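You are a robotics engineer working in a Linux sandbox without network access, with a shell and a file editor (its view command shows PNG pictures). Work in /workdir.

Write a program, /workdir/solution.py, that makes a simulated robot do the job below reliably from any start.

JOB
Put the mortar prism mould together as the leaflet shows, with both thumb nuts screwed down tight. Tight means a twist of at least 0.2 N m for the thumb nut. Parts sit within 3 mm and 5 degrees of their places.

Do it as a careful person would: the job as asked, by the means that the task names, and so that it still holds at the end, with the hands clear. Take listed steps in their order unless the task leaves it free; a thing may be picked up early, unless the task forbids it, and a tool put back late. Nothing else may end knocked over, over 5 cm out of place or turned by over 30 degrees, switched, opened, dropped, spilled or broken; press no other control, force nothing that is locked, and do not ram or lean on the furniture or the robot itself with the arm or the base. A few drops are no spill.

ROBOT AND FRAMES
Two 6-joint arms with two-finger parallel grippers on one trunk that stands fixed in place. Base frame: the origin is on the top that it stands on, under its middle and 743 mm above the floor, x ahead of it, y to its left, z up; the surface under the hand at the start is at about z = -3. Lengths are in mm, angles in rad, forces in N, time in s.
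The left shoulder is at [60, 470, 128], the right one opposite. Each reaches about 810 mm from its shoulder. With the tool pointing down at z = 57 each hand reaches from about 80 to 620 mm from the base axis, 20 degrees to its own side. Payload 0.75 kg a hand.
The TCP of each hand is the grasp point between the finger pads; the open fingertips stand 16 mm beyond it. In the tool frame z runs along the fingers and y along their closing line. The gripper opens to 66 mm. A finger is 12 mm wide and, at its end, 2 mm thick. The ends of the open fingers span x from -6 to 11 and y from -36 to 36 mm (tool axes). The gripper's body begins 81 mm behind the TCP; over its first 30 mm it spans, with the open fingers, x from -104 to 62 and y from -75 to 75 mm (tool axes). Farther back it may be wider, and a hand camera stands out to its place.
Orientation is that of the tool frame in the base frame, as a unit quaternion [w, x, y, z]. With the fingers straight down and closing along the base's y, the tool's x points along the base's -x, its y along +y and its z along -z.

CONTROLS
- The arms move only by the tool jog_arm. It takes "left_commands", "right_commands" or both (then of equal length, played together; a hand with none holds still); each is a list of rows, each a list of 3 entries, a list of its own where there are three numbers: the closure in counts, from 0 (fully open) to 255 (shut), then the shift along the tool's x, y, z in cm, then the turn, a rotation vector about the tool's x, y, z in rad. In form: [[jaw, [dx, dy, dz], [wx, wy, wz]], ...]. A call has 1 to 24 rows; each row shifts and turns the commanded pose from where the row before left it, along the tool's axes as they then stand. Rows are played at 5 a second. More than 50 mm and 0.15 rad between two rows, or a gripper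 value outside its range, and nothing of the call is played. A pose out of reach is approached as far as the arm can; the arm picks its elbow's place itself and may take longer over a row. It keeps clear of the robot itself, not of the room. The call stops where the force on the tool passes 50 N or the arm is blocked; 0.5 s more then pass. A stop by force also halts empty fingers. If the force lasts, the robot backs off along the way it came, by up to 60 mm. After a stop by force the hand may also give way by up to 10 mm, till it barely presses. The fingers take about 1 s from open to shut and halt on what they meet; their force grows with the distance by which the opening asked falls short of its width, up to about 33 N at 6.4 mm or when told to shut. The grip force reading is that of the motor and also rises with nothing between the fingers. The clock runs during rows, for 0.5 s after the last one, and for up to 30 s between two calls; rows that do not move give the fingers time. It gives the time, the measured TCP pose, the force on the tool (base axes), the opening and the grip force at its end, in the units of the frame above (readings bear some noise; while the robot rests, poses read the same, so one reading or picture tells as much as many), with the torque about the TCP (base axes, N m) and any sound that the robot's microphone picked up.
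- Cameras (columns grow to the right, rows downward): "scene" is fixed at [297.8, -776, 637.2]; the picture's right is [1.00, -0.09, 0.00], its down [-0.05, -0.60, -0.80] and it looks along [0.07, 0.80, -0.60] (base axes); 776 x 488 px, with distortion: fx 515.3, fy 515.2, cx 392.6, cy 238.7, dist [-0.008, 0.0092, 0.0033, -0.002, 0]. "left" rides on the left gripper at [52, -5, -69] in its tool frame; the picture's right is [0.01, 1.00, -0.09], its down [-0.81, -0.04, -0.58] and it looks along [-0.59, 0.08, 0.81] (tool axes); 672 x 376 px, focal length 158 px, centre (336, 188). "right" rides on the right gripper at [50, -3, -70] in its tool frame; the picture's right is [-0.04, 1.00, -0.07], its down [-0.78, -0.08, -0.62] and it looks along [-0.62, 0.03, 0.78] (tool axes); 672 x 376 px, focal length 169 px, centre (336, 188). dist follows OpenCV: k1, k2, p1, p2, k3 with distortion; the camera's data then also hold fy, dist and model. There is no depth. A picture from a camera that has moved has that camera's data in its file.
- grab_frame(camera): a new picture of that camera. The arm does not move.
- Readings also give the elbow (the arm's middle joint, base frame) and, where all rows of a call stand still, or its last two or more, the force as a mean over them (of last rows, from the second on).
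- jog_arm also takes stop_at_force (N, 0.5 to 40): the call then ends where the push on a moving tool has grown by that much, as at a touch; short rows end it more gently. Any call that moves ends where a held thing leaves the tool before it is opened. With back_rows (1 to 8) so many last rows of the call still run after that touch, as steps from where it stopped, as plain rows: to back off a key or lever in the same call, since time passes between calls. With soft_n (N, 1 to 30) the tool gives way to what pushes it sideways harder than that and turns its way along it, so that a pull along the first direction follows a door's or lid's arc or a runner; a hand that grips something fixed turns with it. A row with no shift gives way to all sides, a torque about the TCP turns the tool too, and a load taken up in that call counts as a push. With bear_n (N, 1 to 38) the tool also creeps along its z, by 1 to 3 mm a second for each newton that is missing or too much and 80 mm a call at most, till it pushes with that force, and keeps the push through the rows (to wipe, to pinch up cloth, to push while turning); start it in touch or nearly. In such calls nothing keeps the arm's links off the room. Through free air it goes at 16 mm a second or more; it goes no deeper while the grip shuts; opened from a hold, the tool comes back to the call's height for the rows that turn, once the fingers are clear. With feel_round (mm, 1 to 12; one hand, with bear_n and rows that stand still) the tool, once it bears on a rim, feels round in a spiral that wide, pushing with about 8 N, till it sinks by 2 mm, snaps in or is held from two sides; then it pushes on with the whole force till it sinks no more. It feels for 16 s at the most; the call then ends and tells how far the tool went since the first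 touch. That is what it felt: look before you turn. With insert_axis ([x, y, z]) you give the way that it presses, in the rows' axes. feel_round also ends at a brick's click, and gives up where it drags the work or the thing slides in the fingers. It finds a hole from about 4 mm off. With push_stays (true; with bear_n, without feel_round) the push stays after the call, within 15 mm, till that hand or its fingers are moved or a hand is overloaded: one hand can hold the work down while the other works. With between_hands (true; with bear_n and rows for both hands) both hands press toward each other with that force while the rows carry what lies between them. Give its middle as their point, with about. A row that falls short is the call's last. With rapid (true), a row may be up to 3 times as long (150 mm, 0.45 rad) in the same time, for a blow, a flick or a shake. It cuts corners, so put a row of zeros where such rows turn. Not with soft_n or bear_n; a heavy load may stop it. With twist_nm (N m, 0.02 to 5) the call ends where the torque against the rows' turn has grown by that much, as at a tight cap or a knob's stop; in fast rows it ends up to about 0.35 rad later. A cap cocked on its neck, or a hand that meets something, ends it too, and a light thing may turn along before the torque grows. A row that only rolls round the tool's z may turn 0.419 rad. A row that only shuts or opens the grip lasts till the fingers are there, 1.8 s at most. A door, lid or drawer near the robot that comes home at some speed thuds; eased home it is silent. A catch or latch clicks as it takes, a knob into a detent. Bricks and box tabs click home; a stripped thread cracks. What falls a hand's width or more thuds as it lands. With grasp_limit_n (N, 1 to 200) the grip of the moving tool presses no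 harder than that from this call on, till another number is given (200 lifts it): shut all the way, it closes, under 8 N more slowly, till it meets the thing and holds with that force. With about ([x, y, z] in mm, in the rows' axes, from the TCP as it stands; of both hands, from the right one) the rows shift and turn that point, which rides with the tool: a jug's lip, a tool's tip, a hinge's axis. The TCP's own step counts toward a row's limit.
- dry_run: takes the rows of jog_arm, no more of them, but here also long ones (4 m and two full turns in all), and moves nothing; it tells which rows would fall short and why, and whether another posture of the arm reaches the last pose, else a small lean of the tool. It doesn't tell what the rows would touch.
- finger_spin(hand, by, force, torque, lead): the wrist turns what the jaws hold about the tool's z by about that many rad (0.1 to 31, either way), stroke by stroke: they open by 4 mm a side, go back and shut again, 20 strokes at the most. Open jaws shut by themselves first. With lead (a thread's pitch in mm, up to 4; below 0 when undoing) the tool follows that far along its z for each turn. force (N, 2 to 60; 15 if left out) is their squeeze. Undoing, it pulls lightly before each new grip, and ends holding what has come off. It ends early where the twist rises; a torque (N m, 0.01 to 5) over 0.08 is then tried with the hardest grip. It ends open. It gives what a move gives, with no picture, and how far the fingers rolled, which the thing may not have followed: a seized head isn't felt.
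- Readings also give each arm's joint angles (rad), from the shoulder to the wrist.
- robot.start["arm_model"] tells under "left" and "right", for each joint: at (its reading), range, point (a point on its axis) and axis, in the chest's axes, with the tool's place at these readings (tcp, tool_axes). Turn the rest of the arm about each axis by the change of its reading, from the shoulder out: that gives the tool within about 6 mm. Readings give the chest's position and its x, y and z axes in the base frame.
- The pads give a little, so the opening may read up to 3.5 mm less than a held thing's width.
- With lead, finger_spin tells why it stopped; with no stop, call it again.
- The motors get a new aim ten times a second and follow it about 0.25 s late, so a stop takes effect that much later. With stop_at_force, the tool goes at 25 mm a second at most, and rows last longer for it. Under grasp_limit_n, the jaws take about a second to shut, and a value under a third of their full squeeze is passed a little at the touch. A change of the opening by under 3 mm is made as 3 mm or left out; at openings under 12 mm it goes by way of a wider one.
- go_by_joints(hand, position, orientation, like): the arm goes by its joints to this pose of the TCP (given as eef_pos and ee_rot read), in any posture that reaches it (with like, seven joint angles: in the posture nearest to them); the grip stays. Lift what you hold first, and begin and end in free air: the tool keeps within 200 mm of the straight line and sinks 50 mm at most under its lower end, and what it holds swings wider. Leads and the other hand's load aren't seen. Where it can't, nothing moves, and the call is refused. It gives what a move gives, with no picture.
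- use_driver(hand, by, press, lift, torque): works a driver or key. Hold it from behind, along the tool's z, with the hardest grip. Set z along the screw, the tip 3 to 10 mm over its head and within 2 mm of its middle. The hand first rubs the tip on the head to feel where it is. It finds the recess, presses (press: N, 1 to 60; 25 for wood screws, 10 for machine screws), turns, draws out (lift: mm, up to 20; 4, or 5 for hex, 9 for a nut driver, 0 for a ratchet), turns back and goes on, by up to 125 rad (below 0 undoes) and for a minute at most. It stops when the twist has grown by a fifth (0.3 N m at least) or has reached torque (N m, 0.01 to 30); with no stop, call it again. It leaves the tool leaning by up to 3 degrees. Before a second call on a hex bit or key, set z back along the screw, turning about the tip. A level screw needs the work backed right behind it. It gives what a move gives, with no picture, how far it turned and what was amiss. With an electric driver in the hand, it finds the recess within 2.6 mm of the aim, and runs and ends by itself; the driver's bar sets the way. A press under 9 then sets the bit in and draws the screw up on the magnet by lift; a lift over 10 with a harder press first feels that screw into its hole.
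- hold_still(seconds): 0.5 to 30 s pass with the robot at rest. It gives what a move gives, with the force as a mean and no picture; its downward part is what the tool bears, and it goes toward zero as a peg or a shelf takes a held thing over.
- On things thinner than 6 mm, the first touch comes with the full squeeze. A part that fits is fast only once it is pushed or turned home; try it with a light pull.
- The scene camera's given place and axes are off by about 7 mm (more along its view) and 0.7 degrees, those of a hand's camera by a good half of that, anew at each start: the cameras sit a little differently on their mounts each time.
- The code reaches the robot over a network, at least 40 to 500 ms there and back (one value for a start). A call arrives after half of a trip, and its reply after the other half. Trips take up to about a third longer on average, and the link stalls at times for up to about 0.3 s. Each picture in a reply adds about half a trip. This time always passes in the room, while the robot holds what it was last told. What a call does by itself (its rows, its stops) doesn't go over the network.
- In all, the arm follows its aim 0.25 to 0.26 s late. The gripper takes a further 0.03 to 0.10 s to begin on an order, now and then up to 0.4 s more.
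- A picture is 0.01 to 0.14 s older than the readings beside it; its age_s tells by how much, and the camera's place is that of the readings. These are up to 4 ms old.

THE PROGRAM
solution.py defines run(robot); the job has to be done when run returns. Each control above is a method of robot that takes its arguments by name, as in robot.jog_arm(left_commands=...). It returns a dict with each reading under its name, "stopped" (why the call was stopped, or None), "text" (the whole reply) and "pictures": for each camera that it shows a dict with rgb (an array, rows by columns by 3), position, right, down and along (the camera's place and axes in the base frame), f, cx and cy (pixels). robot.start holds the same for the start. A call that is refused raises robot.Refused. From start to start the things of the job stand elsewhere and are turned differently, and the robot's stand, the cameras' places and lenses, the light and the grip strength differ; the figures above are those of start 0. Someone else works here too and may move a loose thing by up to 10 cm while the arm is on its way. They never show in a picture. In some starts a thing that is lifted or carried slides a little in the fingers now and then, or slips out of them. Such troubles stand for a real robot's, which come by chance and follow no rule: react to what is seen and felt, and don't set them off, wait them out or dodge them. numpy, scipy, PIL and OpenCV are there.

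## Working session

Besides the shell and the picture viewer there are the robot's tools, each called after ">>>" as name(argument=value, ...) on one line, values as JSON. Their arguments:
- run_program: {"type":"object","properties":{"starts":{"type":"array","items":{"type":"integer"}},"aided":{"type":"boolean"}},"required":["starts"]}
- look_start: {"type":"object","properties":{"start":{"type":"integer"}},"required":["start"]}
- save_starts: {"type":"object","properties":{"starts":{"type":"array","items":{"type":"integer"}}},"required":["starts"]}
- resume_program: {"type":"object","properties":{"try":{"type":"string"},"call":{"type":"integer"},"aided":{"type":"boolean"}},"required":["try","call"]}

Start 0 reads:
t: 0.0
left_eef_pos: [302.1, 290.4, 322.7]
left_ee_rot: [-0.008, 0.002, 1.0, 0.006]
left_ft_force: [-0.2, 0.3, 0.0]
left_moment: [0.01, -0.01, 0.02]
left_gripper_width: 66.1
left_finger_force: 0.0
left_joint angles: [0.639, -0.133, 0.0, 1.401, 0.0, 1.894, 0.635]
left_elbow: [75.0, 459.1, 433.0]
right_eef_pos: [347.4, -52.7, 206.6]
right_ee_rot: [-0.007, -0.004, 1.0, -0.01]
right_ft_force: [-0.7, -0.8, -0.2]
right_moment: [-0.04, -0.01, 0.04]
right_gripper_width: 66.1
right_finger_force: 0.1
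right_joint angles: [0.967, 0.6, 0.0, 0.754, 0.002, 1.812, 0.96]
right_elbow: [184.0, -290.1, 342.3]
chest position: [0.1, -0.0, 127.9]
chest axes: [[1.0, -0.0003, 0.0], [0.0003, 1.0, 0.0], [0.0, 0.0, 1.0]]
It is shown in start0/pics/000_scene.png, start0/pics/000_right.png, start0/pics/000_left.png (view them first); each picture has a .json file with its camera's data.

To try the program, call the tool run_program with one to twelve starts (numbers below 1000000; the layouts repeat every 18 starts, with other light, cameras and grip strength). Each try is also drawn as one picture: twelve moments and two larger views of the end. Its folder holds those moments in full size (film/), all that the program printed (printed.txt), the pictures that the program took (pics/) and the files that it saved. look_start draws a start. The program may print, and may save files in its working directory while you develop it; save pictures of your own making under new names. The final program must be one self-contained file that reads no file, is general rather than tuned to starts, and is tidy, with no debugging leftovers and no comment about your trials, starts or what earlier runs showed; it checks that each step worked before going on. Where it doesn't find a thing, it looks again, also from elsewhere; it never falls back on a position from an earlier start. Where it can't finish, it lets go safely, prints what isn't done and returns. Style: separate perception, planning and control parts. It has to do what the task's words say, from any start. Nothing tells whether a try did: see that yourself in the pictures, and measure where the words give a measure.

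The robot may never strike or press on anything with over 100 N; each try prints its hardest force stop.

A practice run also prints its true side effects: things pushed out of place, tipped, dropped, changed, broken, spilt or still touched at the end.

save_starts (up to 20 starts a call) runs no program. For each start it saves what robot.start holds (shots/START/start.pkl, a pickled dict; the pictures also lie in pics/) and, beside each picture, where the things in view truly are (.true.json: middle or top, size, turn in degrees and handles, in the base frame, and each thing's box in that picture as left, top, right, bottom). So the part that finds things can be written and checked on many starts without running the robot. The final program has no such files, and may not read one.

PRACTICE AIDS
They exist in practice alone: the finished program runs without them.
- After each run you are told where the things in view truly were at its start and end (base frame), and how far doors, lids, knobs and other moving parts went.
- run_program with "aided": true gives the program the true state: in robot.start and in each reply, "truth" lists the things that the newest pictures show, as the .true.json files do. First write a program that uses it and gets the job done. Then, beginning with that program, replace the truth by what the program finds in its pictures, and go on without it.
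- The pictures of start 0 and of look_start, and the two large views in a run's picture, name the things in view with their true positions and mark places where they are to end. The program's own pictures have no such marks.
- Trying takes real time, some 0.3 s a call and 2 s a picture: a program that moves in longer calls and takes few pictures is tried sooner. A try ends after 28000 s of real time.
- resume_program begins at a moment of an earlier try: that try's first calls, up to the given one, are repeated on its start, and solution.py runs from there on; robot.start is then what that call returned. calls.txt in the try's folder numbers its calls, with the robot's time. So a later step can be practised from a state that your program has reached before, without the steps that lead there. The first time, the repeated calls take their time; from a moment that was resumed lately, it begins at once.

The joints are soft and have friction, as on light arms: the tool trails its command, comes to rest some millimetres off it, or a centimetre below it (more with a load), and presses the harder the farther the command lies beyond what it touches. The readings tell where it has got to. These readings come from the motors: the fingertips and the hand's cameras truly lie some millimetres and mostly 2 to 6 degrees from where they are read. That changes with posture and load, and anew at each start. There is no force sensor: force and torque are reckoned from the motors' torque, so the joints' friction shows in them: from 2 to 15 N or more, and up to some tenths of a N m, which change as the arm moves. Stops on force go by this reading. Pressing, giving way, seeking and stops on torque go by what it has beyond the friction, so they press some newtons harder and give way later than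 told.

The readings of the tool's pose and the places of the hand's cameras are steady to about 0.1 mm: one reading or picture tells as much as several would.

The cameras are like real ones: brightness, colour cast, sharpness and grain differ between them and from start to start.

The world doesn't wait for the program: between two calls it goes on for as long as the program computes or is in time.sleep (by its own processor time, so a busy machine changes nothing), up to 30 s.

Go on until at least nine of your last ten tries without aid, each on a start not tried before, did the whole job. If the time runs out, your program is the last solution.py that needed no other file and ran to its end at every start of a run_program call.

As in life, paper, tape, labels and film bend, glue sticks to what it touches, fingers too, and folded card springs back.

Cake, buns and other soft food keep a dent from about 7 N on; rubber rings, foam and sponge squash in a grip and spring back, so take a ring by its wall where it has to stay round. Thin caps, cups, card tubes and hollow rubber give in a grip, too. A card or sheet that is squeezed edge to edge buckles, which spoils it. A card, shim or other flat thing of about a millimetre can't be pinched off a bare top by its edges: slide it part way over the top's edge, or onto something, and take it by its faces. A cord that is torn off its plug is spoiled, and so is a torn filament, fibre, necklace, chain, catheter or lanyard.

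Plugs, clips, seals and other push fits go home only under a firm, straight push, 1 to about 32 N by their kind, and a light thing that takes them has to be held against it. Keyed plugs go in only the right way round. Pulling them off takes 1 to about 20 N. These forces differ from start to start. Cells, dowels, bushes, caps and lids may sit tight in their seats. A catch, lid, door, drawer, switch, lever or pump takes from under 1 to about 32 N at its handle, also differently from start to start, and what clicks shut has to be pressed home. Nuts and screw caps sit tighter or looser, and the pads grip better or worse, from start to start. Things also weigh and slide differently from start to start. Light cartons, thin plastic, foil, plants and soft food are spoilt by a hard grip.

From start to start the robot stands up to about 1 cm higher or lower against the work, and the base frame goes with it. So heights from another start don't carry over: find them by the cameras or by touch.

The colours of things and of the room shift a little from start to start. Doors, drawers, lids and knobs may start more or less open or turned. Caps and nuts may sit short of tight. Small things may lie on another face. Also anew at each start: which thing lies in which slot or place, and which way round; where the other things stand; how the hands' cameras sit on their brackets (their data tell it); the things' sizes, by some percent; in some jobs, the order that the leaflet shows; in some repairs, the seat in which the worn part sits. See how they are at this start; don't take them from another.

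```bash
cd /workdir && ls -laR . | head -50 && cat start0/pics/*.json; nproc; free -g
```

```text
.:
total 16
drwxr-xr-x  4 agent agent 4096 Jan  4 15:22 .
drwxr-xr-x 22 root  root  4096 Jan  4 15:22 ..
drwxr-xr-x  2 agent agent 4096 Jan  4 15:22 pics
drwxr-xr-x  3 agent agent 4096 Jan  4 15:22 start0

./pics:
total 8
drwxr-xr-x 2 agent agent 4096 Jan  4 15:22 .
drwxr-xr-x 4 agent agent 4096 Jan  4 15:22 ..

./start0:
total 12
drwxr-xr-x 3 agent agent 4096 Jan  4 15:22 .
drwxr-xr-x 4 agent agent 4096 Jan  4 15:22 ..
drwxr-xr-x 2 agent agent 4096 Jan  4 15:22 pics

./start0/pics:
total 1244
drwxr-xr-x 2 agent agent   4096 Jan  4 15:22 .
drwxr-xr-x 3 agent agent   4096 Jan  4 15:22 ..
-rw-r--r-- 1 agent agent    196 Jan  1  1970 000_left.json
-rw-r--r-- 1 agent agent 339687 Jan  1  1970 000_left.png
-rw-r--r-- 1 agent agent    195 Jan  1  1970 000_right.json
-rw-r--r-- 1 agent agent 347035 Jan  1  1970 000_right.png
-rw-r--r-- 1 agent agent    271 Jan  1  1970 000_scene.json
-rw-r--r-- 1 agent agent 562214 Jan  1  1970 000_scene.png
{"position": [249.6, 285.0, 392.9], "right": [-0.0095, 0.9945, 0.1039], "down": [0.8186, -0.0519, 0.5721], "along": [0.5743, 0.0904, -0.8136], "f": 158.0, "cx": 336.0, "cy": 188.0, "age_s": 0.032}{"position": [297.8, -53.7, 277.9], "right": [0.0344, 0.9982, 0.0502], "down": [0.7912, -0.0578, 0.6088], "along": [0.6106, 0.0187, -0.7917], "f": 169.4, "cx": 336.0, "cy": 188.0, "age_s": 0.039}{"position": [297.8, -776.0, 637.2], "right": [0.9959, -0.0907, 0.0], "down": [-0.0546, -0.599, -0.7989], "along": [0.0725, 0.7956, -0.6015], "f": 515.3, "cx": 392.6, "cy": 238.7, "fy": 515.2, "dist": [-0.008, 0.0092, 0.0033, -0.002, 0], "model": "radial", "age_s": 0.05}2
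               total        used        free      shared  buff/cache   available
Mem:               3           0           3           0           0           3
Swap:              0           0           0
```

View /workdir/start0/pics/000_scene.png

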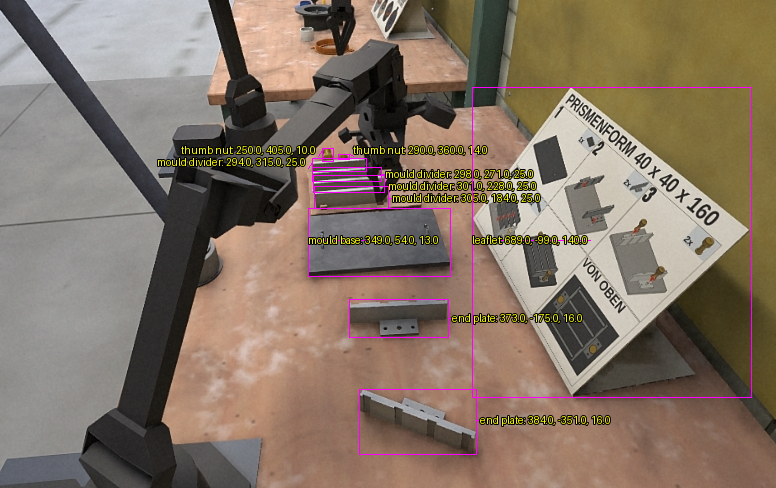

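View /workdir/start0/pics/000_right.png

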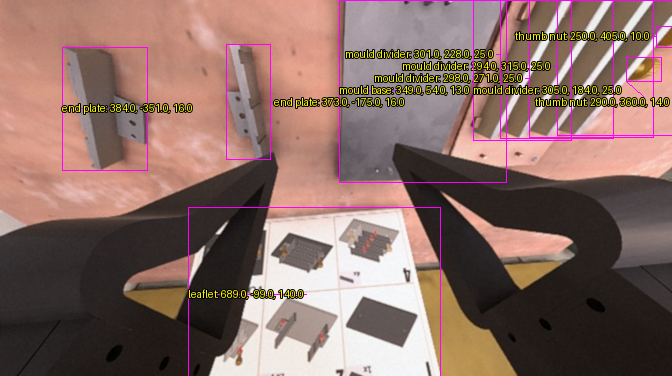

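View /workdir/start0/pics/000_left.png

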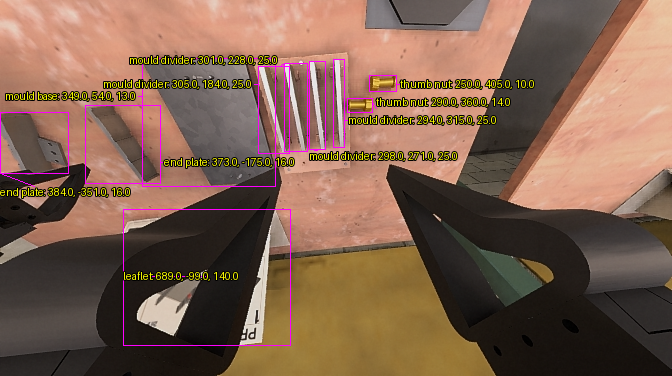

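>>> save_starts(starts=[0,1,2,3,4,5,6,7,8,9,10,11,12,13,14,15,16,17])

```text
shots/0: start.pkl, pics/000_scene.true.json, pics/000_right.true.json, pics/000_left.true.json
shots/1: start.pkl, pics/000_scene.true.json, pics/000_right.true.json, pics/000_left.true.json
shots/2: start.pkl, pics/000_scene.true.json, pics/000_right.true.json, pics/000_left.true.json
shots/3: start.pkl, pics/000_scene.true.json, pics/000_right.true.json, pics/000_left.true.json
shots/4: start.pkl, pics/000_scene.true.json, pics/000_right.true.json, pics/000_left.true.json
shots/5: start.pkl, pics/000_scene.true.json, pics/000_right.true.json, pics/000_left.true.json
shots/6: start.pkl, pics/000_scene.true.json, pics/000_right.true.json, pics/000_left.true.json
shots/7: start.pkl, pics/000_scene.true.json, pics/000_right.true.json, pics/000_left.true.json
shots/8: start.pkl, pics/000_scene.true.json, pics/000_right.true.json, pics/000_left.true.json
shots/9: start.pkl, pics/000_scene.true.json, pics/000_right.true.json, pics/000_left.true.json
shots/10: start.pkl, pics/000_scene.true.json, pics/000_right.true.json, pics/000_left.true.json
shots/11: start.pkl, pics/000_scene.true.json, pics/000_right.true.json, pics/000_left.true.json
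shots/12: start.pkl, pics/000_scene.true.json, pics/000_right.true.json, pics/000_left.true.json
shots/13: start.pkl, pics/000_scene.true.json, pics/000_right.true.json, pics/000_left.true.json
shots/14: start.pkl, pics/000_scene.true.json, pics/000_right.true.json, pics/000_left.true.json
shots/15: start.pkl, pics/000_scene.true.json, pics/000_right.true.json, pics/000_left.true.json
shots/16: start.pkl, pics/000_scene.true.json, pics/000_right.true.json, pics/000_left.true.json
shots/17: start.pkl, pics/000_scene.true.json, pics/000_right.true.json, pics/000_left.true.json
```

>>> look_start(start=1)

```text
t: 0.0
left_eef_pos: [343.9, 79.1, 238.7]
left_ee_rot: [-0.007, 0.003, 1.0, 0.01]
left_ft_force: [-1.0, 1.0, -0.2]
left_moment: [-0.06, 0.02, 0.0]
left_gripper_width: 66.1
left_finger_force: 0.1
left_joint angles: [0.942, 0.51, 0.0, 0.801, 0.002, 1.855, 0.935]
left_elbow: [177.0, 310.1, 361.0]
right_eef_pos: [397.2, -341.0, 228.7]
right_ee_rot: [-0.01, -0.002, 1.0, -0.003]
right_ft_force: [-1.3, 0.3, 0.1]
right_moment: [-0.02, -0.01, -0.01]
right_gripper_width: 66.1
right_finger_force: 0.0
right_joint angles: [0.365, 0.019, 0.0, 1.545, 0.002, 1.599, 0.361]
right_elbow: [121.0, -447.1, 427.1]
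chest position: [0.1, -0.1, 128.0]
chest axes: [[1.0, 0.0, 0.0], [0.0, 1.0, 0.0], [0.0, 0.0, 1.0]]
pictures: runs/002_start1/pics/000_scene.png, runs/002_start1/pics/000_right.png, runs/002_start1/pics/000_left.png
```

```bash
cd /workdir && ls shots/0/pics runs/* && cat shots/0/pics/000_scene.true.json; python3 -c "
import pickle
d=pickle.load(open('shots/0/start.pkl','rb'))
for k,v in d.items():
    if k=='pictures':
        for c,p in v.items(): print(c,{a:(b if a!='rgb' else b.shape) for a,b in p.items()})
    else: print(k,v)
"; python3 -c "import cv2,scipy,numpy,sys;print(cv2.__version__,scipy.__version__,numpy.__version__,sys.version)"; pip list 2>/dev/null; which gcc g++ cc
```

```text
runs/002_start1:
pics

shots/0/pics:
000_left.json
000_left.png
000_left.true.json
000_right.json
000_right.png
000_right.true.json
000_scene.json
000_scene.png
000_scene.true.json
{"time_s": 0.0, "things": [{"name": "mould base", "centre": [349.0, 54.0, 13.0], "size": [267.0, 181.0, 30.0], "yaw": -178.0, "tilt": 0, "foot_top_z": [-3.0, 28.0], "box": [308, 208, 450, 276]}, {"name": "end plate", "centre": [373.0, -175.0, 16.0], "size": [43.0, 164.0, 38.0], "yaw": -91.0, "tilt": 0, "foot_top_z": [-3.0, 36.0], "box": [349, 299, 448, 337]}, {"name": "end plate", "centre": [384.0, -351.0, 16.0], "size": [43.0, 164.0, 38.0], "yaw": 61.0, "tilt": 0, "foot_top_z": [-3.0, 36.0], "box": [359, 389, 476, 454]}, {"name": "mould divider", "centre": [294.0, 315.0, 25.0], "size": [157.0, 10.0, 38.0], "yaw": 5.0, "tilt": 0, "foot_top_z": [6.0, 44.0], "box": [312, 158, 366, 171]}, {"name": "mould divider", "centre": [298.0, 271.0, 25.0], "size": [157.0, 10.0, 38.0], "yaw": 5.0, "tilt": 0, "foot_top_z": [6.0, 44.0], "box": [312, 167, 381, 181]}, {"name": "mould divider", "centre": [301.0, 228.0, 25.0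], "size": [157.0, 10.0, 38.0], "yaw": 5.0, "tilt": 0, "foot_top_z": [6.0, 44.0], "box": [313, 175, 384, 192]}, {"name": "mould divider", "centre": [305.0, 184.0, 25.0], "size": [157.0, 10.0, 38.0], "yaw": 5.0, "tilt": 0, "foot_top_z": [6.0, 44.0], "box": [314, 186, 388, 208]}, {"name": "thumb nut", "centre": [250.0, 405.0, 10.0], "size": [26.0, 26.0, 49.0], "yaw": 94.0, "tilt": 86, "foot_top_z": [-5.0, 24.0], "box": [322, 148, 333, 161]}, {"name": "thumb nut", "centre": [290.0, 360.0, 14.0], "size": [26.0, 26.0, 49.0], "yaw": 90.0, "tilt": 98, "foot_top_z": [-3.0, 30.0], "box": [338, 154, 349, 159]}, {"name": "leaflet", "centre": [689.0, -99.0, 140.0], "size": [452.0, 207.0, 285.0], "yaw": -84.0, "tilt": 0, "foot_top_z": [-3.0, 283.0], "box": [472, 87, 751, 397]}]}stopped None
text t: 0.0
left_eef_pos: [302.1, 290.4, 322.7]
left_ee_rot: [-0.008, 0.002, 1.0, 0.006]
left_ft_force: [-0.2, 0.3, 0.0]
left_moment: [0.01, -0.01, 0.02]
left_gripper_width: 66.1
left_finger_force: 0.0
left_joint angles: [0.639, -0.133, 0.0, 1.401, 0.0, 1.894, 0.635]
left_elbow: [75.0, 459.1, 433.0]
right_eef_pos: [347.4, -52.7, 206.6]
right_ee_rot: [-0.007, -0.004, 1.0, -0.01]
right_ft_force: [-0.7, -0.8, -0.2]
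right_moment: [-0.04, -0.01, 0.04]
right_gripper_width: 66.1
right_finger_force: 0.1
right_joint angles: [0.967, 0.6, 0.0, 0.754, 0.002, 1.812, 0.96]
right_elbow: [184.0, -290.1, 342.3]
chest position: [0.1, -0.0, 127.9]
chest axes: [[1.0, -0.0003, 0.0], [0.0003, 1.0, 0.0], [0.0, 0.0, 1.0]]
t 0.0
left_eef_pos [302.1, 290.4, 322.7]
left_ee_rot [-0.008, 0.002, 1.0, 0.006]
left_ft_force [-0.2, 0.3, 0.0]
left_moment [0.01, -0.01, 0.02]
left_gripper_width 66.1
left_finger_force 0.0
left_joint angles [0.639, -0.133, 0.0, 1.401, 0.0, 1.894, 0.635]
left_elbow [75.0, 459.1, 433.0]
right_eef_pos [347.4, -52.7, 206.6]
right_ee_rot [-0.007, -0.004, 1.0, -0.01]
right_ft_force [-0.7, -0.8, -0.2]
right_moment [-0.04, -0.01, 0.04]
right_gripper_width 66.1
right_finger_force 0.1
right_joint angles [0.967, 0.6, 0.0, 0.754, 0.002, 1.812, 0.96]
right_elbow [184.0, -290.1, 342.3]
chest position [0.1, -0.0, 127.9]
chest axes [[1.0, -0.0003, 0.0], [0.0003, 1.0, 0.0], [0.0, 0.0, 1.0]]
scene {'position': array([ 297.8, -776. ,  637.2]), 'right': array([ 0.9959, -0.0907,  0.    ]), 'down': array([-0.0546, -0.599 , -0.7989]), 'along': array([ 0.0725,  0.7956, -0.6015]), 'f': 515.3, 'cx': 392.6, 'cy': 238.7, 'fy': 515.2, 'dist': array([-0.008 ,  0.0092,  0.0033, -0.002 ,  0.    ]), 'model': 'radial', 'age_s': 0.05, 'rgb': (488, 776, 3)}
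right {'position': array([297.8, -53.7, 277.9]), 'right': array([0.0344, 0.9982, 0.0502]), 'down': array([ 0.7912, -0.0578,  0.6088]), 'along': array([ 0.6106,  0.0187, -0.7917]), 'f': 169.4, 'cx': 336.0, 'cy': 188.0, 'age_s': 0.039, 'rgb': (376, 672, 3)}
left {'position': array([249.6, 285. , 392.9]), 'right': array([-0.0095,  0.9945,  0.1039]), 'down': array([ 0.8186, -0.0519,  0.5721]), 'along': array([ 0.5743,  0.0904, -0.8136]), 'f': 158.0, 'cx': 336.0, 'cy': 188.0, 'age_s': 0.032, 'rgb': (376, 672, 3)}
arm_model {'left': {'at': [0.63862, -0.13334, 0.0, 1.4022, -0.0007, 1.89386, 0.6346], 'range': [[-3.05433, 3.05433], [-1.81514, 1.22173], [0.0, 0.0], [0.03491, 3.10669], [-3.05433, 3.05433], [-1.8326, 2.19911], [-3.05433, 3.05433]], 'point': [[60.0, 470.0, -48.0], [60.0, 470.0, 0.0], [60.0, 470.0, 0.0], [75.4, 458.6, 305.3], [228.7, 344.8, 364.8], [305.3, 287.9, 394.5], [303.6, 289.3, 289.8]], 'axis': [[0.0, 0.0, -1.0], [0.596, 0.803, 0.0], [0.0, 0.0, 0.0], [0.596, 0.803, 0.0], [-0.7666, 0.5691, -0.2974], [0.5959, 0.8031, 0.0007], [0.0165, -0.0131, 0.9998]], 'slides': [False, False, False, False, False, False, False], 'tcp': [302.1, 290.5, 194.8], 'tool_axes': [[-0.9999, 0.0028, 0.0157], [0.003, 0.9999, 0.0131], [-0.0157, 0.0131, -0.9998]]}, 'right': {'at': [0.96726, 0.60074, 0.0, 0.75346, 0.00157, 1.8113, 0.95958], 'range': [[-3.05433, 3.05433], [-1.81514, 1.22173], [0.0, 0.0], [0.03491, 3.10669], [-3.05433, 3.05433], [-1.8326, 2.19911], [-3.05433, 3.05433]], 'point': [[60.0, -470.0, -48.0], [60.0, -470.0, 0.0], [60.0, -470.0, 0.0], [184.1, -289.9, 213.9], [295.0, -129.1, 256.8], [350.4, -48.7, 278.3], [348.9, -50.7, 173.6]], 'axis': [[0.0, 0.0, 1.0], [-0.8233, 0.5676, 0.0], [0.0, 0.0, 0.0], [-0.8233, 0.5676, 0.0], [0.5543, 0.8041, 0.215], [-0.8235, 0.5673, 0.0014],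 [-0.0147, -0.0188, -0.9997]], 'slides': [False, False, False, False, False, False, False], 'tcp': [347.5, -52.5, 78.7], 'tool_axes': [[-0.9999, -0.0071, 0.0141], [-0.0074, 0.9998, -0.0187], [-0.0139, -0.0188, -0.9997]]}}
4.12.0 1.16.1 2.3.5 3.13.15 (main, Aug  5 2026, 12:25:43) [GCC 15.3.0]which: no gcc in (/usr/local/sbin:/usr/local/bin:/usr/sbin:/usr/bin:/sbin:/bin)
which: no g++ in (/usr/local/sbin:/usr/local/bin:/usr/sbin:/usr/bin:/sbin:/bin)
which: no cc in (/usr/local/sbin:/usr/local/bin:/usr/sbin:/usr/bin:/sbin:/bin)
```

View /workdir/runs/002_start1/pics/000_scene.png

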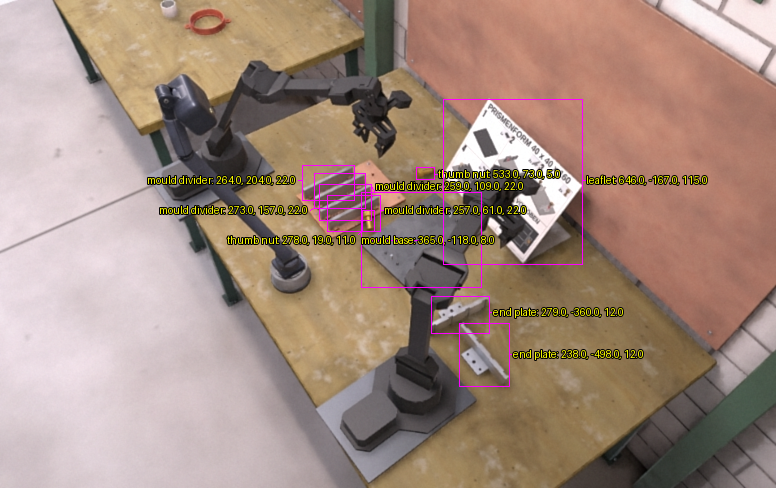

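```bash
cd /workdir && mkdir -p dev view && cat > dev/montage.py <<'E'
import cv2,sys,numpy as np
def montage(files,out,cols=2,scale=1.0):
    ims=[]
    for f in files:
        im=cv2.imread(f) if isinstance(f,str) else f
        im=cv2.resize(im,None,fx=scale,fy=scale,interpolation=cv2.INTER_CUBIC if scale>1 else cv2.INTER_AREA)
        if isinstance(f,str): cv2.putText(im,f[-34:],(5,14),0,0.45,(0,255,255),1)
        ims.append(im)
    h=max(i.shape[0] for i in ims);w=max(i.shape[1] for i in ims)
    rows=(len(ims)+cols-1)//cols
    M=np.zeros((rows*h,cols*w,3),np.uint8)
    for k,i in enumerate(ims):
        M[k//cols*h:k//cols*h+i.shape[0],k%cols*w:k%cols*w+i.shape[1]]=i
    cv2.imwrite(out,M)
if __name__=='__main__':
    montage(sys.argv[4:],sys.argv[1],int(sys.argv[2]),float(sys.argv[3]))
E
python3 dev/montage.py view/m1.png 2 1 shots/{0,1,2,3,4,5}/pics/000_scene.png
python3 dev/montage.py view/m2.png 2 1 shots/{6,7,8,9,10,11}/pics/000_scene.png
python3 dev/montage.py view/m3.png 2 1 shots/{12,13,14,15,16,17}/pics/000_scene.png
python3 - <<'E'
import json,pickle
for s in range(18):
    d=pickle.load(open(f'shots/{s}/start.pkl','rb'))
    print('START',s,d['left_eef_pos'],d['right_eef_pos'],d['pictures']['scene']['position'],[ (round(p['f']),p['rgb'].shape[:2]) for p in d['pictures'].values()], d['arm_model']['left']['point'][0])
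    seen={}
    for c in ['scene','left','right']:
        for t in json.load(open(f'shots/{s}/pics/000_{c}.true.json'))['things']:
            seen[(t['name'],tuple(t['centre']))]=t
    for k,t in sorted(seen.items()):
        print('   ',t['name'],*[int(x) for x in t['centre']],'|',*[int(x) for x in t['size']],'|',int(t['yaw']),t['tilt'],t['foot_top_z'],{a:b for a,b in t.items() if a not in('name','centre','size','yaw','tilt','foot_top_z','box')} or '')
E
```

```text
START 0 [302.1, 290.4, 322.7] [347.4, -52.7, 206.6] [ 297.8 -776.   637.2] [(515, (488, 776)), (169, (376, 672)), (158, (376, 672))] [60.0, 470.0, -48.0]
    end plate 373 -175 16 | 43 164 38 | -91 0 [-3.0, 36.0] 
    end plate 384 -351 16 | 43 164 38 | 61 0 [-3.0, 36.0] 
    leaflet 689 -99 140 | 452 207 285 | -84 0 [-3.0, 283.0] 
    mould base 349 54 13 | 267 181 30 | -178 0 [-3.0, 28.0] 
    mould divider 294 315 25 | 157 10 38 | 5 0 [6.0, 44.0] 
    mould divider 298 271 25 | 157 10 38 | 5 0 [6.0, 44.0] 
    mould divider 301 228 25 | 157 10 38 | 5 0 [6.0, 44.0] 
    mould divider 305 184 25 | 157 10 38 | 5 0 [6.0, 44.0] 
    thumb nut 250 405 10 | 26 26 49 | 94 86 [-5.0, 24.0] 
    thumb nut 290 360 14 | 26 26 49 | 90 98 [-3.0, 30.0] 
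START 1 [343.9, 79.1, 238.7] [397.2, -341.0, 228.7] [-380.  -943.2 1484.5] [(645, (488, 776)), (180, (376, 672)), (168, (376, 672))] [60.0, 470.0, -48.0]
    end plate 238 -498 12 | 47 179 42 | 177 0 [-9.0, 33.0] 
    end plate 279 -360 12 | 47 179 42 | 82 0 [-9.0, 33.0] 
    leaflet 646 -167 115 | 390 179 246 | -95 0 [-9.0, 238.0] 
    mould base 365 -118 8 | 291 198 33 | -176 0 [-9.0, 25.0] 
    mould divider 257 61 22 | 172 10 42 | -3 0 [1.0, 42.0] 
    mould divider 259 109 22 | 172 10 42 | -3 0 [1.0, 42.0] 
    mould divider 264 204 22 | 172 10 42 | -3 0 [1.0, 42.0] 
    mould divider 273 157 22 | 172 10 42 | -3 0 [1.0, 42.0] 
    thumb nut 278 19 11 | 28 28 54 | -117 72 [-11.0, 32.0] 
    thumb nut 533 73 5 | 28 28 54 | -16 86 [-11.0, 21.0] 
START 2 [309.8, 171.2, 278.8] [348.0, -47.9, 203.1] [  14.8 -527.5  885.6] [(484, (488, 776)), (176, (376, 672)), (167, (376, 672))] [60.0, 470.0, -48.0]
    end plate 263 -392 14 | 44 170 40 | -159 0 [-6.0, 34.0] 
    end plate 334 -202 14 | 44 170 40 | -111 0 [-6.0, 34.0] 
    leaflet 649 74 129 | 428 196 270 | -88 0 [-6.0, 265.0] 
    mould base 275 34 10 | 277 188 32 | 8 0 [-6.0, 26.0] 
    mould divider 279 339 23 | 163 10 40 | 2 0 [3.0, 43.0] 
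    mould divider 281 293 23 | 163 10 40 | 2 0 [3.0, 43.0] 
    mould divider 283 248 23 | 163 10 40 | 2 0 [3.0, 43.0] 
    mould divider 284 203 23 | 163 10 40 | 2 0 [3.0, 43.0] 
    thumb nut 478 46 7 | 27 27 51 | 170 86 [-8.0, 22.0] 
    thumb nut 488 188 7 | 27 27 51 | -116 86 [-8.0, 22.0] 
START 3 [376.8, 276.7, 234.5] [339.1, -88.5, 210.1] [ 251.9 -858.6  655.3] [(525, (488, 776)), (162, (376, 672)), (176, (376, 672))] [60.0, 470.0, -48.0]
    end plate 347 -408 21 | 47 181 42 | 132 0 [0.0, 42.0] 
    end plate 352 -238 21 | 47 181 42 | -96 0 [0.0, 42.0] 
    leaflet 689 110 129 | 410 188 259 | -82 0 [0.0, 259.0] 
    mould base 370 0 17 | 294 200 34 | 169 0 [0.0, 33.0] 
    mould divider 313 348 30 | 173 10 42 | 3 0 [9.0, 51.0] 
    mould divider 315 300 30 | 173 10 42 | 3 0 [9.0, 51.0] 
    mould divider 318 252 30 | 173 10 42 | 3 0 [9.0, 51.0] 
    mould divider 320 203 30 | 173 10 42 | 3 0 [9.0, 51.0] 
    thumb nut 502 275 18 | 29 29 54 | -27 98 [0.0, 35.0] 
    thumb nut 539 382 13 | 29 29 54 | -109 86 [-3.0, 29.0] 
START 4 [314.5, 311.8, 230.5] [394.3, -468.8, 201.9] [  87.  -786.2 1191.3] [(665, (488, 776)), (169, (376, 672)), (164, (376, 672))] [60.0, 470.0, -48.0]
    end plate 378 -326 10 | 42 160 37 | -45 0 [-8.0, 29.0] 
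    end plate 403 -203 10 | 42 160 37 | -108 0 [-8.0, 29.0] 
    leaflet 684 193 117 | 398 183 251 | -82 0 [-8.0, 243.0] 
    mould base 228 39 7 | 260 177 30 | -173 0 [-8.0, 21.0] 
    mould divider 302 396 19 | 154 9 37 | 5 0 [0.0, 37.0] 
    mould divider 306 353 19 | 154 9 37 | 5 0 [0.0, 37.0] 
    mould divider 309 310 19 | 154 9 37 | 5 0 [0.0, 37.0] 
    mould divider 313 268 19 | 154 9 37 | 5 0 [0.0, 37.0] 
    thumb nut 475 157 3 | 25 25 48 | -69 86 [-11.0, 18.0] 
    thumb nut 517 356 3 | 25 25 48 | -49 86 [-11.0, 18.0] 
START 5 [347.8, 275.7, 235.6] [286.3, -3.2, 204.1] [-857.8 -731.7 1234.8] [(665, (488, 776)), (157, (376, 672)), (188, (376, 672))] [60.0, 470.0, -48.0]
    end plate 150 -265 15 | 47 180 42 | -21 0 [-6.0, 36.0] 
    end plate 392 -238 15 | 47 180 42 | -17 0 [-6.0, 36.0] 
    leaflet 592 -122 123 | 408 187 258 | -98 0 [-6.0, 252.0] 
    mould base 243 -6 11 | 294 199 34 | 85 0 [-6.0, 28.0] 
    mould divider 315 223 25 | 173 10 42 | -5 0 [4.0, 46.0] 
    mould divider 319 271 25 | 173 10 42 | -5 0 [4.0, 46.0] 
    mould divider 323 319 25 | 173 10 42 | -5 0 [4.0, 46.0] 
    mould divider 327 367 25 | 173 10 42 | -5 0 [4.0, 46.0] 
    thumb nut 423 27 8 | 29 29 54 | 95 86 [-9.0, 24.0] 
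    thumb nut 540 421 7 | 29 29 54 | -142 86 [-11.0, 26.0] 
START 6 [365.1, 201.9, 205.9] [333.7, -109.9, 204.3] [-448.6  579.2 1527.1] [(678, (488, 776)), (166, (376, 672)), (158, (376, 672))] [60.0, 470.0, -48.0]
    end plate 193 -268 14 | 43 164 38 | 61 0 [-5.0, 33.0] 
    end plate 332 -429 14 | 43 164 38 | -103 0 [-5.0, 33.0] 
    leaflet 686 -170 119 | 394 181 249 | -79 0 [-5.0, 244.0] 
    mould base 389 -25 10 | 267 181 30 | -20 0 [-5.0, 25.0] 
    mould divider 322 276 22 | 157 10 38 | 2 0 [3.0, 41.0] 
    mould divider 323 232 22 | 157 10 38 | 2 0 [3.0, 41.0] 
    mould divider 325 189 22 | 157 10 38 | 2 0 [3.0, 41.0] 
    mould divider 326 145 22 | 157 10 38 | 2 0 [3.0, 41.0] 
    thumb nut 237 340 7 | 26 26 49 | 132 86 [-10.0, 23.0] 
    thumb nut 431 360 7 | 26 26 49 | -163 86 [-8.0, 21.0] 
START 7 [345.7, 234.3, 209.8] [339.2, -90.9, 233.6] [-282.8  396.4  755. ] [(634, (488, 776)), (180, (376, 672)), (167, (376, 672))] [60.0, 470.0, -48.0]
    end plate 205 -437 17 | 43 163 38 | 178 0 [-2.0, 36.0] 
    end plate 366 -302 17 | 43 163 38 | -105 0 [-2.0, 36.0] 
    leaflet 643 -139 127 | 406 186 257 | -87 0 [-2.0, 255.0] 
    mould base 344 -39 14 | 266 181 30 | -38 0 [-2.0, 29.0] 
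    mould divider 228 228 26 | 157 10 38 | 5 0 [7.0, 45.0] 
    mould divider 229 271 26 | 157 10 38 | 5 0 [7.0, 45.0] 
    mould divider 232 184 26 | 157 10 38 | 5 0 [7.0, 45.0] 
    mould divider 236 140 26 | 157 10 38 | 5 0 [7.0, 45.0] 
    thumb nut 251 340 11 | 26 26 49 | 34 86 [-4.0, 25.0] 
    thumb nut 384 297 16 | 26 26 49 | -21 72 [-4.0, 36.0] 
START 8 [298.6, 190.2, 267.6] [274.1, -82.7, 203.3] [-791.4 1102.9 1588.5] [(658, (488, 776)), (168, (376, 672)), (177, (376, 672))] [60.0, 470.0, -48.0]
    end plate 335 -291 13 | 45 171 40 | -86 0 [-7.0, 32.0] 
    end plate 352 -382 13 | 45 171 40 | -50 0 [-7.0, 32.0] 
    leaflet 663 -16 123 | 413 189 261 | -83 0 [-7.0, 253.0] 
    mould base 310 -62 9 | 279 189 32 | -37 0 [-7.0, 24.0] 
    mould divider 306 283 21 | 164 10 40 | 0 0 [2.0, 41.0] 
    mould divider 311 145 21 | 164 10 40 | 0 0 [2.0, 41.0] 
    mould divider 311 190 21 | 164 10 40 | 0 0 [2.0, 41.0] 
    mould divider 311 236 21 | 164 10 40 | 0 0 [2.0, 41.0] 
    thumb nut 383 337 5 | 27 27 51 | 8 86 [-10.0, 21.0] 
    thumb nut 519 174 5 | 27 27 51 | -132 86 [-15.0, 26.0] 
START 9 [329.3, 127.3, 245.3] [335.1, -104.0, 205.0] [-270.   410.4  711.2] [(586, (488, 776)), (171, (376, 672)), (163, (376, 672))] [60.0, 470.0, -48.0]
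    end plate 261 -304 16 | 48 185 43 | 97 0 [-6.0, 37.0] 
    end plate 268 -402 16 | 48 185 43 | -86 0 [-6.0, 37.0] 
    leaflet 630 33 124 | 411 189 260 | -87 0 [-6.0, 254.0] 
    mould base 314 -98 11 | 301 204 34 | 85 0 [-6.0, 29.0] 
    mould divider 224 273 25 | 178 11 43 | 2 0 [4.0, 47.0] 
    mould divider 228 174 25 | 178 11 43 | 2 0 [4.0, 47.0] 
    mould divider 230 125 25 | 178 11 43 | 2 0 [4.0, 47.0] 
    mould divider 232 225 25 | 178 11 43 | 2 0 [4.0, 47.0] 
    thumb nut 180 304 12 | 29 29 55 | 65 97 [-10.0, 34.0] 
    thumb nut 401 84 8 | 29 29 55 | 8 86 [-9.0, 24.0] 
START 10 [354.7, 301.9, 291.1] [343.4, -68.7, 205.2] [-133.2 -591.9 1128.5] [(658, (488, 776)), (164, (376, 672)), (186, (376, 672))] [60.0, 470.0, -48.0]
    end plate 159 -232 16 | 45 174 40 | -166 0 [-4.0, 36.0] 
    end plate 400 -176 16 | 45 174 40 | 110 0 [-4.0, 36.0] 
    leaflet 659 -60 126 | 413 189 261 | -99 0 [-4.0, 257.0] 
    mould base 291 0 12 | 283 192 32 | 178 0 [-4.0, 28.0] 
    mould divider 297 211 25 | 167 10 40 | -3 0 [5.0, 45.0] 
    mould divider 299 258 25 | 167 10 40 | -3 0 [5.0, 45.0] 
    mould divider 302 304 25 | 167 10 40 | -3 0 [5.0, 45.0] 
    mould divider 304 350 25 | 167 10 40 | -3 0 [5.0, 45.0] 
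    thumb nut 229 423 9 | 28 28 52 | 83 86 [-12.0, 29.0] 
    thumb nut 509 249 9 | 28 28 52 | -2 86 [-7.0, 24.0] 
START 11 [296.2, 195.3, 307.2] [348.4, -40.6, 202.3] [-357.1  449.8  747.1] [(645, (488, 776)), (160, (376, 672)), (166, (376, 672))] [60.0, 470.0, -48.0]
    end plate 207 -253 12 | 43 164 38 | -113 0 [-7.0, 31.0] 
    end plate 362 -289 12 | 43 164 38 | -59 0 [-7.0, 31.0] 
    leaflet 573 -26 124 | 413 190 261 | -83 0 [-7.0, 255.0] 
    mould base 163 -27 9 | 266 181 30 | -92 0 [-7.0, 24.0] 
    mould divider 190 293 21 | 157 10 38 | 1 0 [2.0, 40.0] 
    mould divider 191 249 21 | 157 10 38 | 1 0 [2.0, 40.0] 
    mould divider 192 205 21 | 157 10 38 | 1 0 [2.0, 40.0] 
    mould divider 193 161 21 | 157 10 38 | 1 0 [2.0, 40.0] 
    thumb nut 276 365 5 | 26 26 49 | 61 86 [-14.0, 25.0] 
    thumb nut 366 229 10 | 26 26 49 | 0 76 [-9.0, 28.0] 
START 12 [344.7, 73.0, 244.0] [281.2, -215.4, 318.1] [-285.5  249.2  883.4] [(505, (488, 776)), (164, (376, 672)), (156, (376, 672))] [60.0, 470.0, -48.0]
    end plate 264 -519 20 | 47 178 41 | -52 0 [-1.0, 41.0] 
    end plate 357 -385 20 | 47 178 41 | -83 0 [-1.0, 41.0] 
    leaflet 668 -157 143 | 454 208 287 | -77 0 [-1.0, 286.0] 
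    mould base 408 -160 16 | 290 197 33 | -87 0 [-1.0, 32.0] 
    mould divider 302 212 29 | 171 10 41 | 2 0 [9.0, 50.0] 
    mould divider 304 164 29 | 171 10 41 | 2 0 [9.0, 50.0] 
    mould divider 306 116 29 | 171 10 41 | 2 0 [9.0, 50.0] 
    mould divider 308 69 29 | 171 10 41 | 2 0 [9.0, 50.0] 
    thumb nut 183 330 13 | 28 28 53 | 35 86 [-3.0, 28.0] 
    thumb nut 576 133 13 | 28 28 53 | 27 86 [-3.0, 28.0] 
START 13 [333.7, 114.0, 208.8] [315.2, -159.3, 271.4] [-110.1 -582.5  860.7] [(653, (488, 776)), (173, (376, 672)), (178, (376, 672))] [60.0, 470.0, -48.0]
    end plate 246 -352 19 | 47 179 42 | -73 0 [-2.0, 40.0] 
    end plate 372 -435 19 | 47 179 42 | 105 0 [-2.0, 40.0] 
    leaflet 587 -106 141 | 451 207 285 | -87 0 [-2.0, 283.0] 
    mould base 356 -118 15 | 291 197 33 | 90 0 [-2.0, 31.0] 
    mould divider 212 229 28 | 171 10 42 | 3 0 [8.0, 49.0] 
    mould divider 214 181 28 | 171 10 42 | 3 0 [8.0, 49.0] 
    mould divider 217 134 28 | 171 10 42 | 3 0 [8.0, 49.0] 
    mould divider 220 86 28 | 171 10 42 | 3 0 [8.0, 49.0] 
    thumb nut 366 176 21 | 28 28 53 | 125 86 [5.0, 37.0] 
    thumb nut 371 84 21 | 28 28 53 | 98 86 [5.0, 37.0] 
START 14 [426.3, 339.3, 229.4] [348.8, -37.1, 205.1] [-70.3 329.  858.9] [(509, (488, 776)), (184, (376, 672)), (178, (376, 672))] [60.0, 470.0, -48.0]
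    end plate 337 -269 15 | 42 160 37 | 133 0 [-4.0, 34.0] 
    end plate 479 -145 15 | 42 160 37 | -43 0 [-4.0, 34.0] 
    leaflet 698 81 121 | 395 181 250 | -85 0 [-4.0, 246.0] 
    mould base 227 18 11 | 260 177 30 | 77 0 [-4.0, 26.0] 
    mould divider 287 361 23 | 154 9 37 | 7 0 [5.0, 42.0] 
    mould divider 292 318 23 | 154 9 37 | 7 0 [5.0, 42.0] 
    mould divider 296 276 23 | 154 9 37 | 7 0 [5.0, 42.0] 
    mould divider 301 233 23 | 154 9 37 | 7 0 [5.0, 42.0] 
    thumb nut 438 209 12 | 25 25 48 | -77 98 [-4.0, 28.0] 
    thumb nut 475 303 8 | 25 25 48 | -7 86 [-6.0, 22.0] 
START 15 [302.3, 183.6, 292.2] [338.8, -90.4, 206.0] [-260.4 1277.1 1058.1] [(665, (488, 776)), (189, (376, 672)), (179, (376, 672))] [60.0, 470.0, -48.0]
    end plate 210 -348 16 | 43 166 39 | -147 0 [-4.0, 35.0] 
    end plate 504 -34 16 | 43 166 39 | 39 0 [-4.0, 35.0] 
    leaflet 674 -72 123 | 401 184 253 | -88 0 [-4.0, 250.0] 
    mould base 194 -84 12 | 271 184 31 | 97 0 [-4.0, 27.0] 
    mould divider 278 318 24 | 160 10 39 | 2 0 [5.0, 44.0] 
    mould divider 287 274 24 | 160 10 39 | 1 0 [5.0, 44.0] 
    mould divider 288 229 24 | 160 10 39 | 1 0 [5.0, 44.0] 
    mould divider 289 185 24 | 160 10 39 | 1 0 [5.0, 44.0] 
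    thumb nut 289 382 9 | 26 26 50 | 99 86 [-6.0, 24.0] 
    thumb nut 488 283 9 | 26 26 50 | 41 86 [-6.0, 24.0] 
START 16 [337.0, 247.8, 236.0] [347.5, -43.2, 208.0] [-118.7  807.1 1134.4] [(645, (488, 776)), (177, (376, 672)), (159, (376, 672))] [60.0, 470.0, -48.0]
    end plate 268 -259 18 | 45 171 40 | -175 0 [-2.0, 38.0] 
    end plate 442 -191 18 | 45 171 40 | -56 0 [-2.0, 38.0] 
    leaflet 607 141 124 | 396 182 250 | -95 0 [-2.0, 249.0] 
    mould base 225 64 14 | 279 189 32 | -169 0 [-2.0, 30.0] 
    mould divider 301 339 27 | 164 10 40 | 1 0 [7.0, 47.0] 
    mould divider 301 385 27 | 164 10 40 | 1 0 [7.0, 47.0] 
    mould divider 302 294 27 | 164 10 40 | 1 0 [7.0, 47.0] 
    mould divider 314 247 27 | 164 10 40 | 1 0 [7.0, 47.0] 
    thumb nut 453 -10 11 | 27 27 51 | 135 86 [-4.0, 26.0] 
    thumb nut 481 430 11 | 27 27 51 | 144 86 [-4.0, 26.0] 
START 17 [355.1, 219.9, 203.1] [349.7, -26.6, 201.0] [-300.2 -835.2 1537.8] [(652, (488, 776)), (165, (376, 672)), (163, (376, 672))] [60.0, 470.0, -48.0]
    end plate 208 -365 11 | 43 164 38 | 6 0 [-8.0, 30.0] 
    end plate 238 -155 11 | 43 164 38 | 107 0 [-8.0, 30.0] 
    leaflet 657 -39 126 | 423 194 267 | -88 0 [-8.0, 259.0] 
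    mould base 348 23 8 | 266 181 30 | -39 0 [-8.0, 23.0] 
    mould divider 303 226 20 | 157 10 38 | -5 0 [1.0, 39.0] 
    mould divider 307 270 20 | 157 10 38 | -5 0 [1.0, 39.0] 
    mould divider 311 313 20 | 157 10 38 | -5 0 [1.0, 39.0] 
    mould divider 319 357 20 | 157 10 38 | -5 0 [1.0, 39.0] 
    thumb nut 446 411 5 | 26 26 49 | -123 86 [-10.0, 19.0] 
    thumb nut 499 248 5 | 26 26 49 | -138 86 [-10.0, 19.0] 
```

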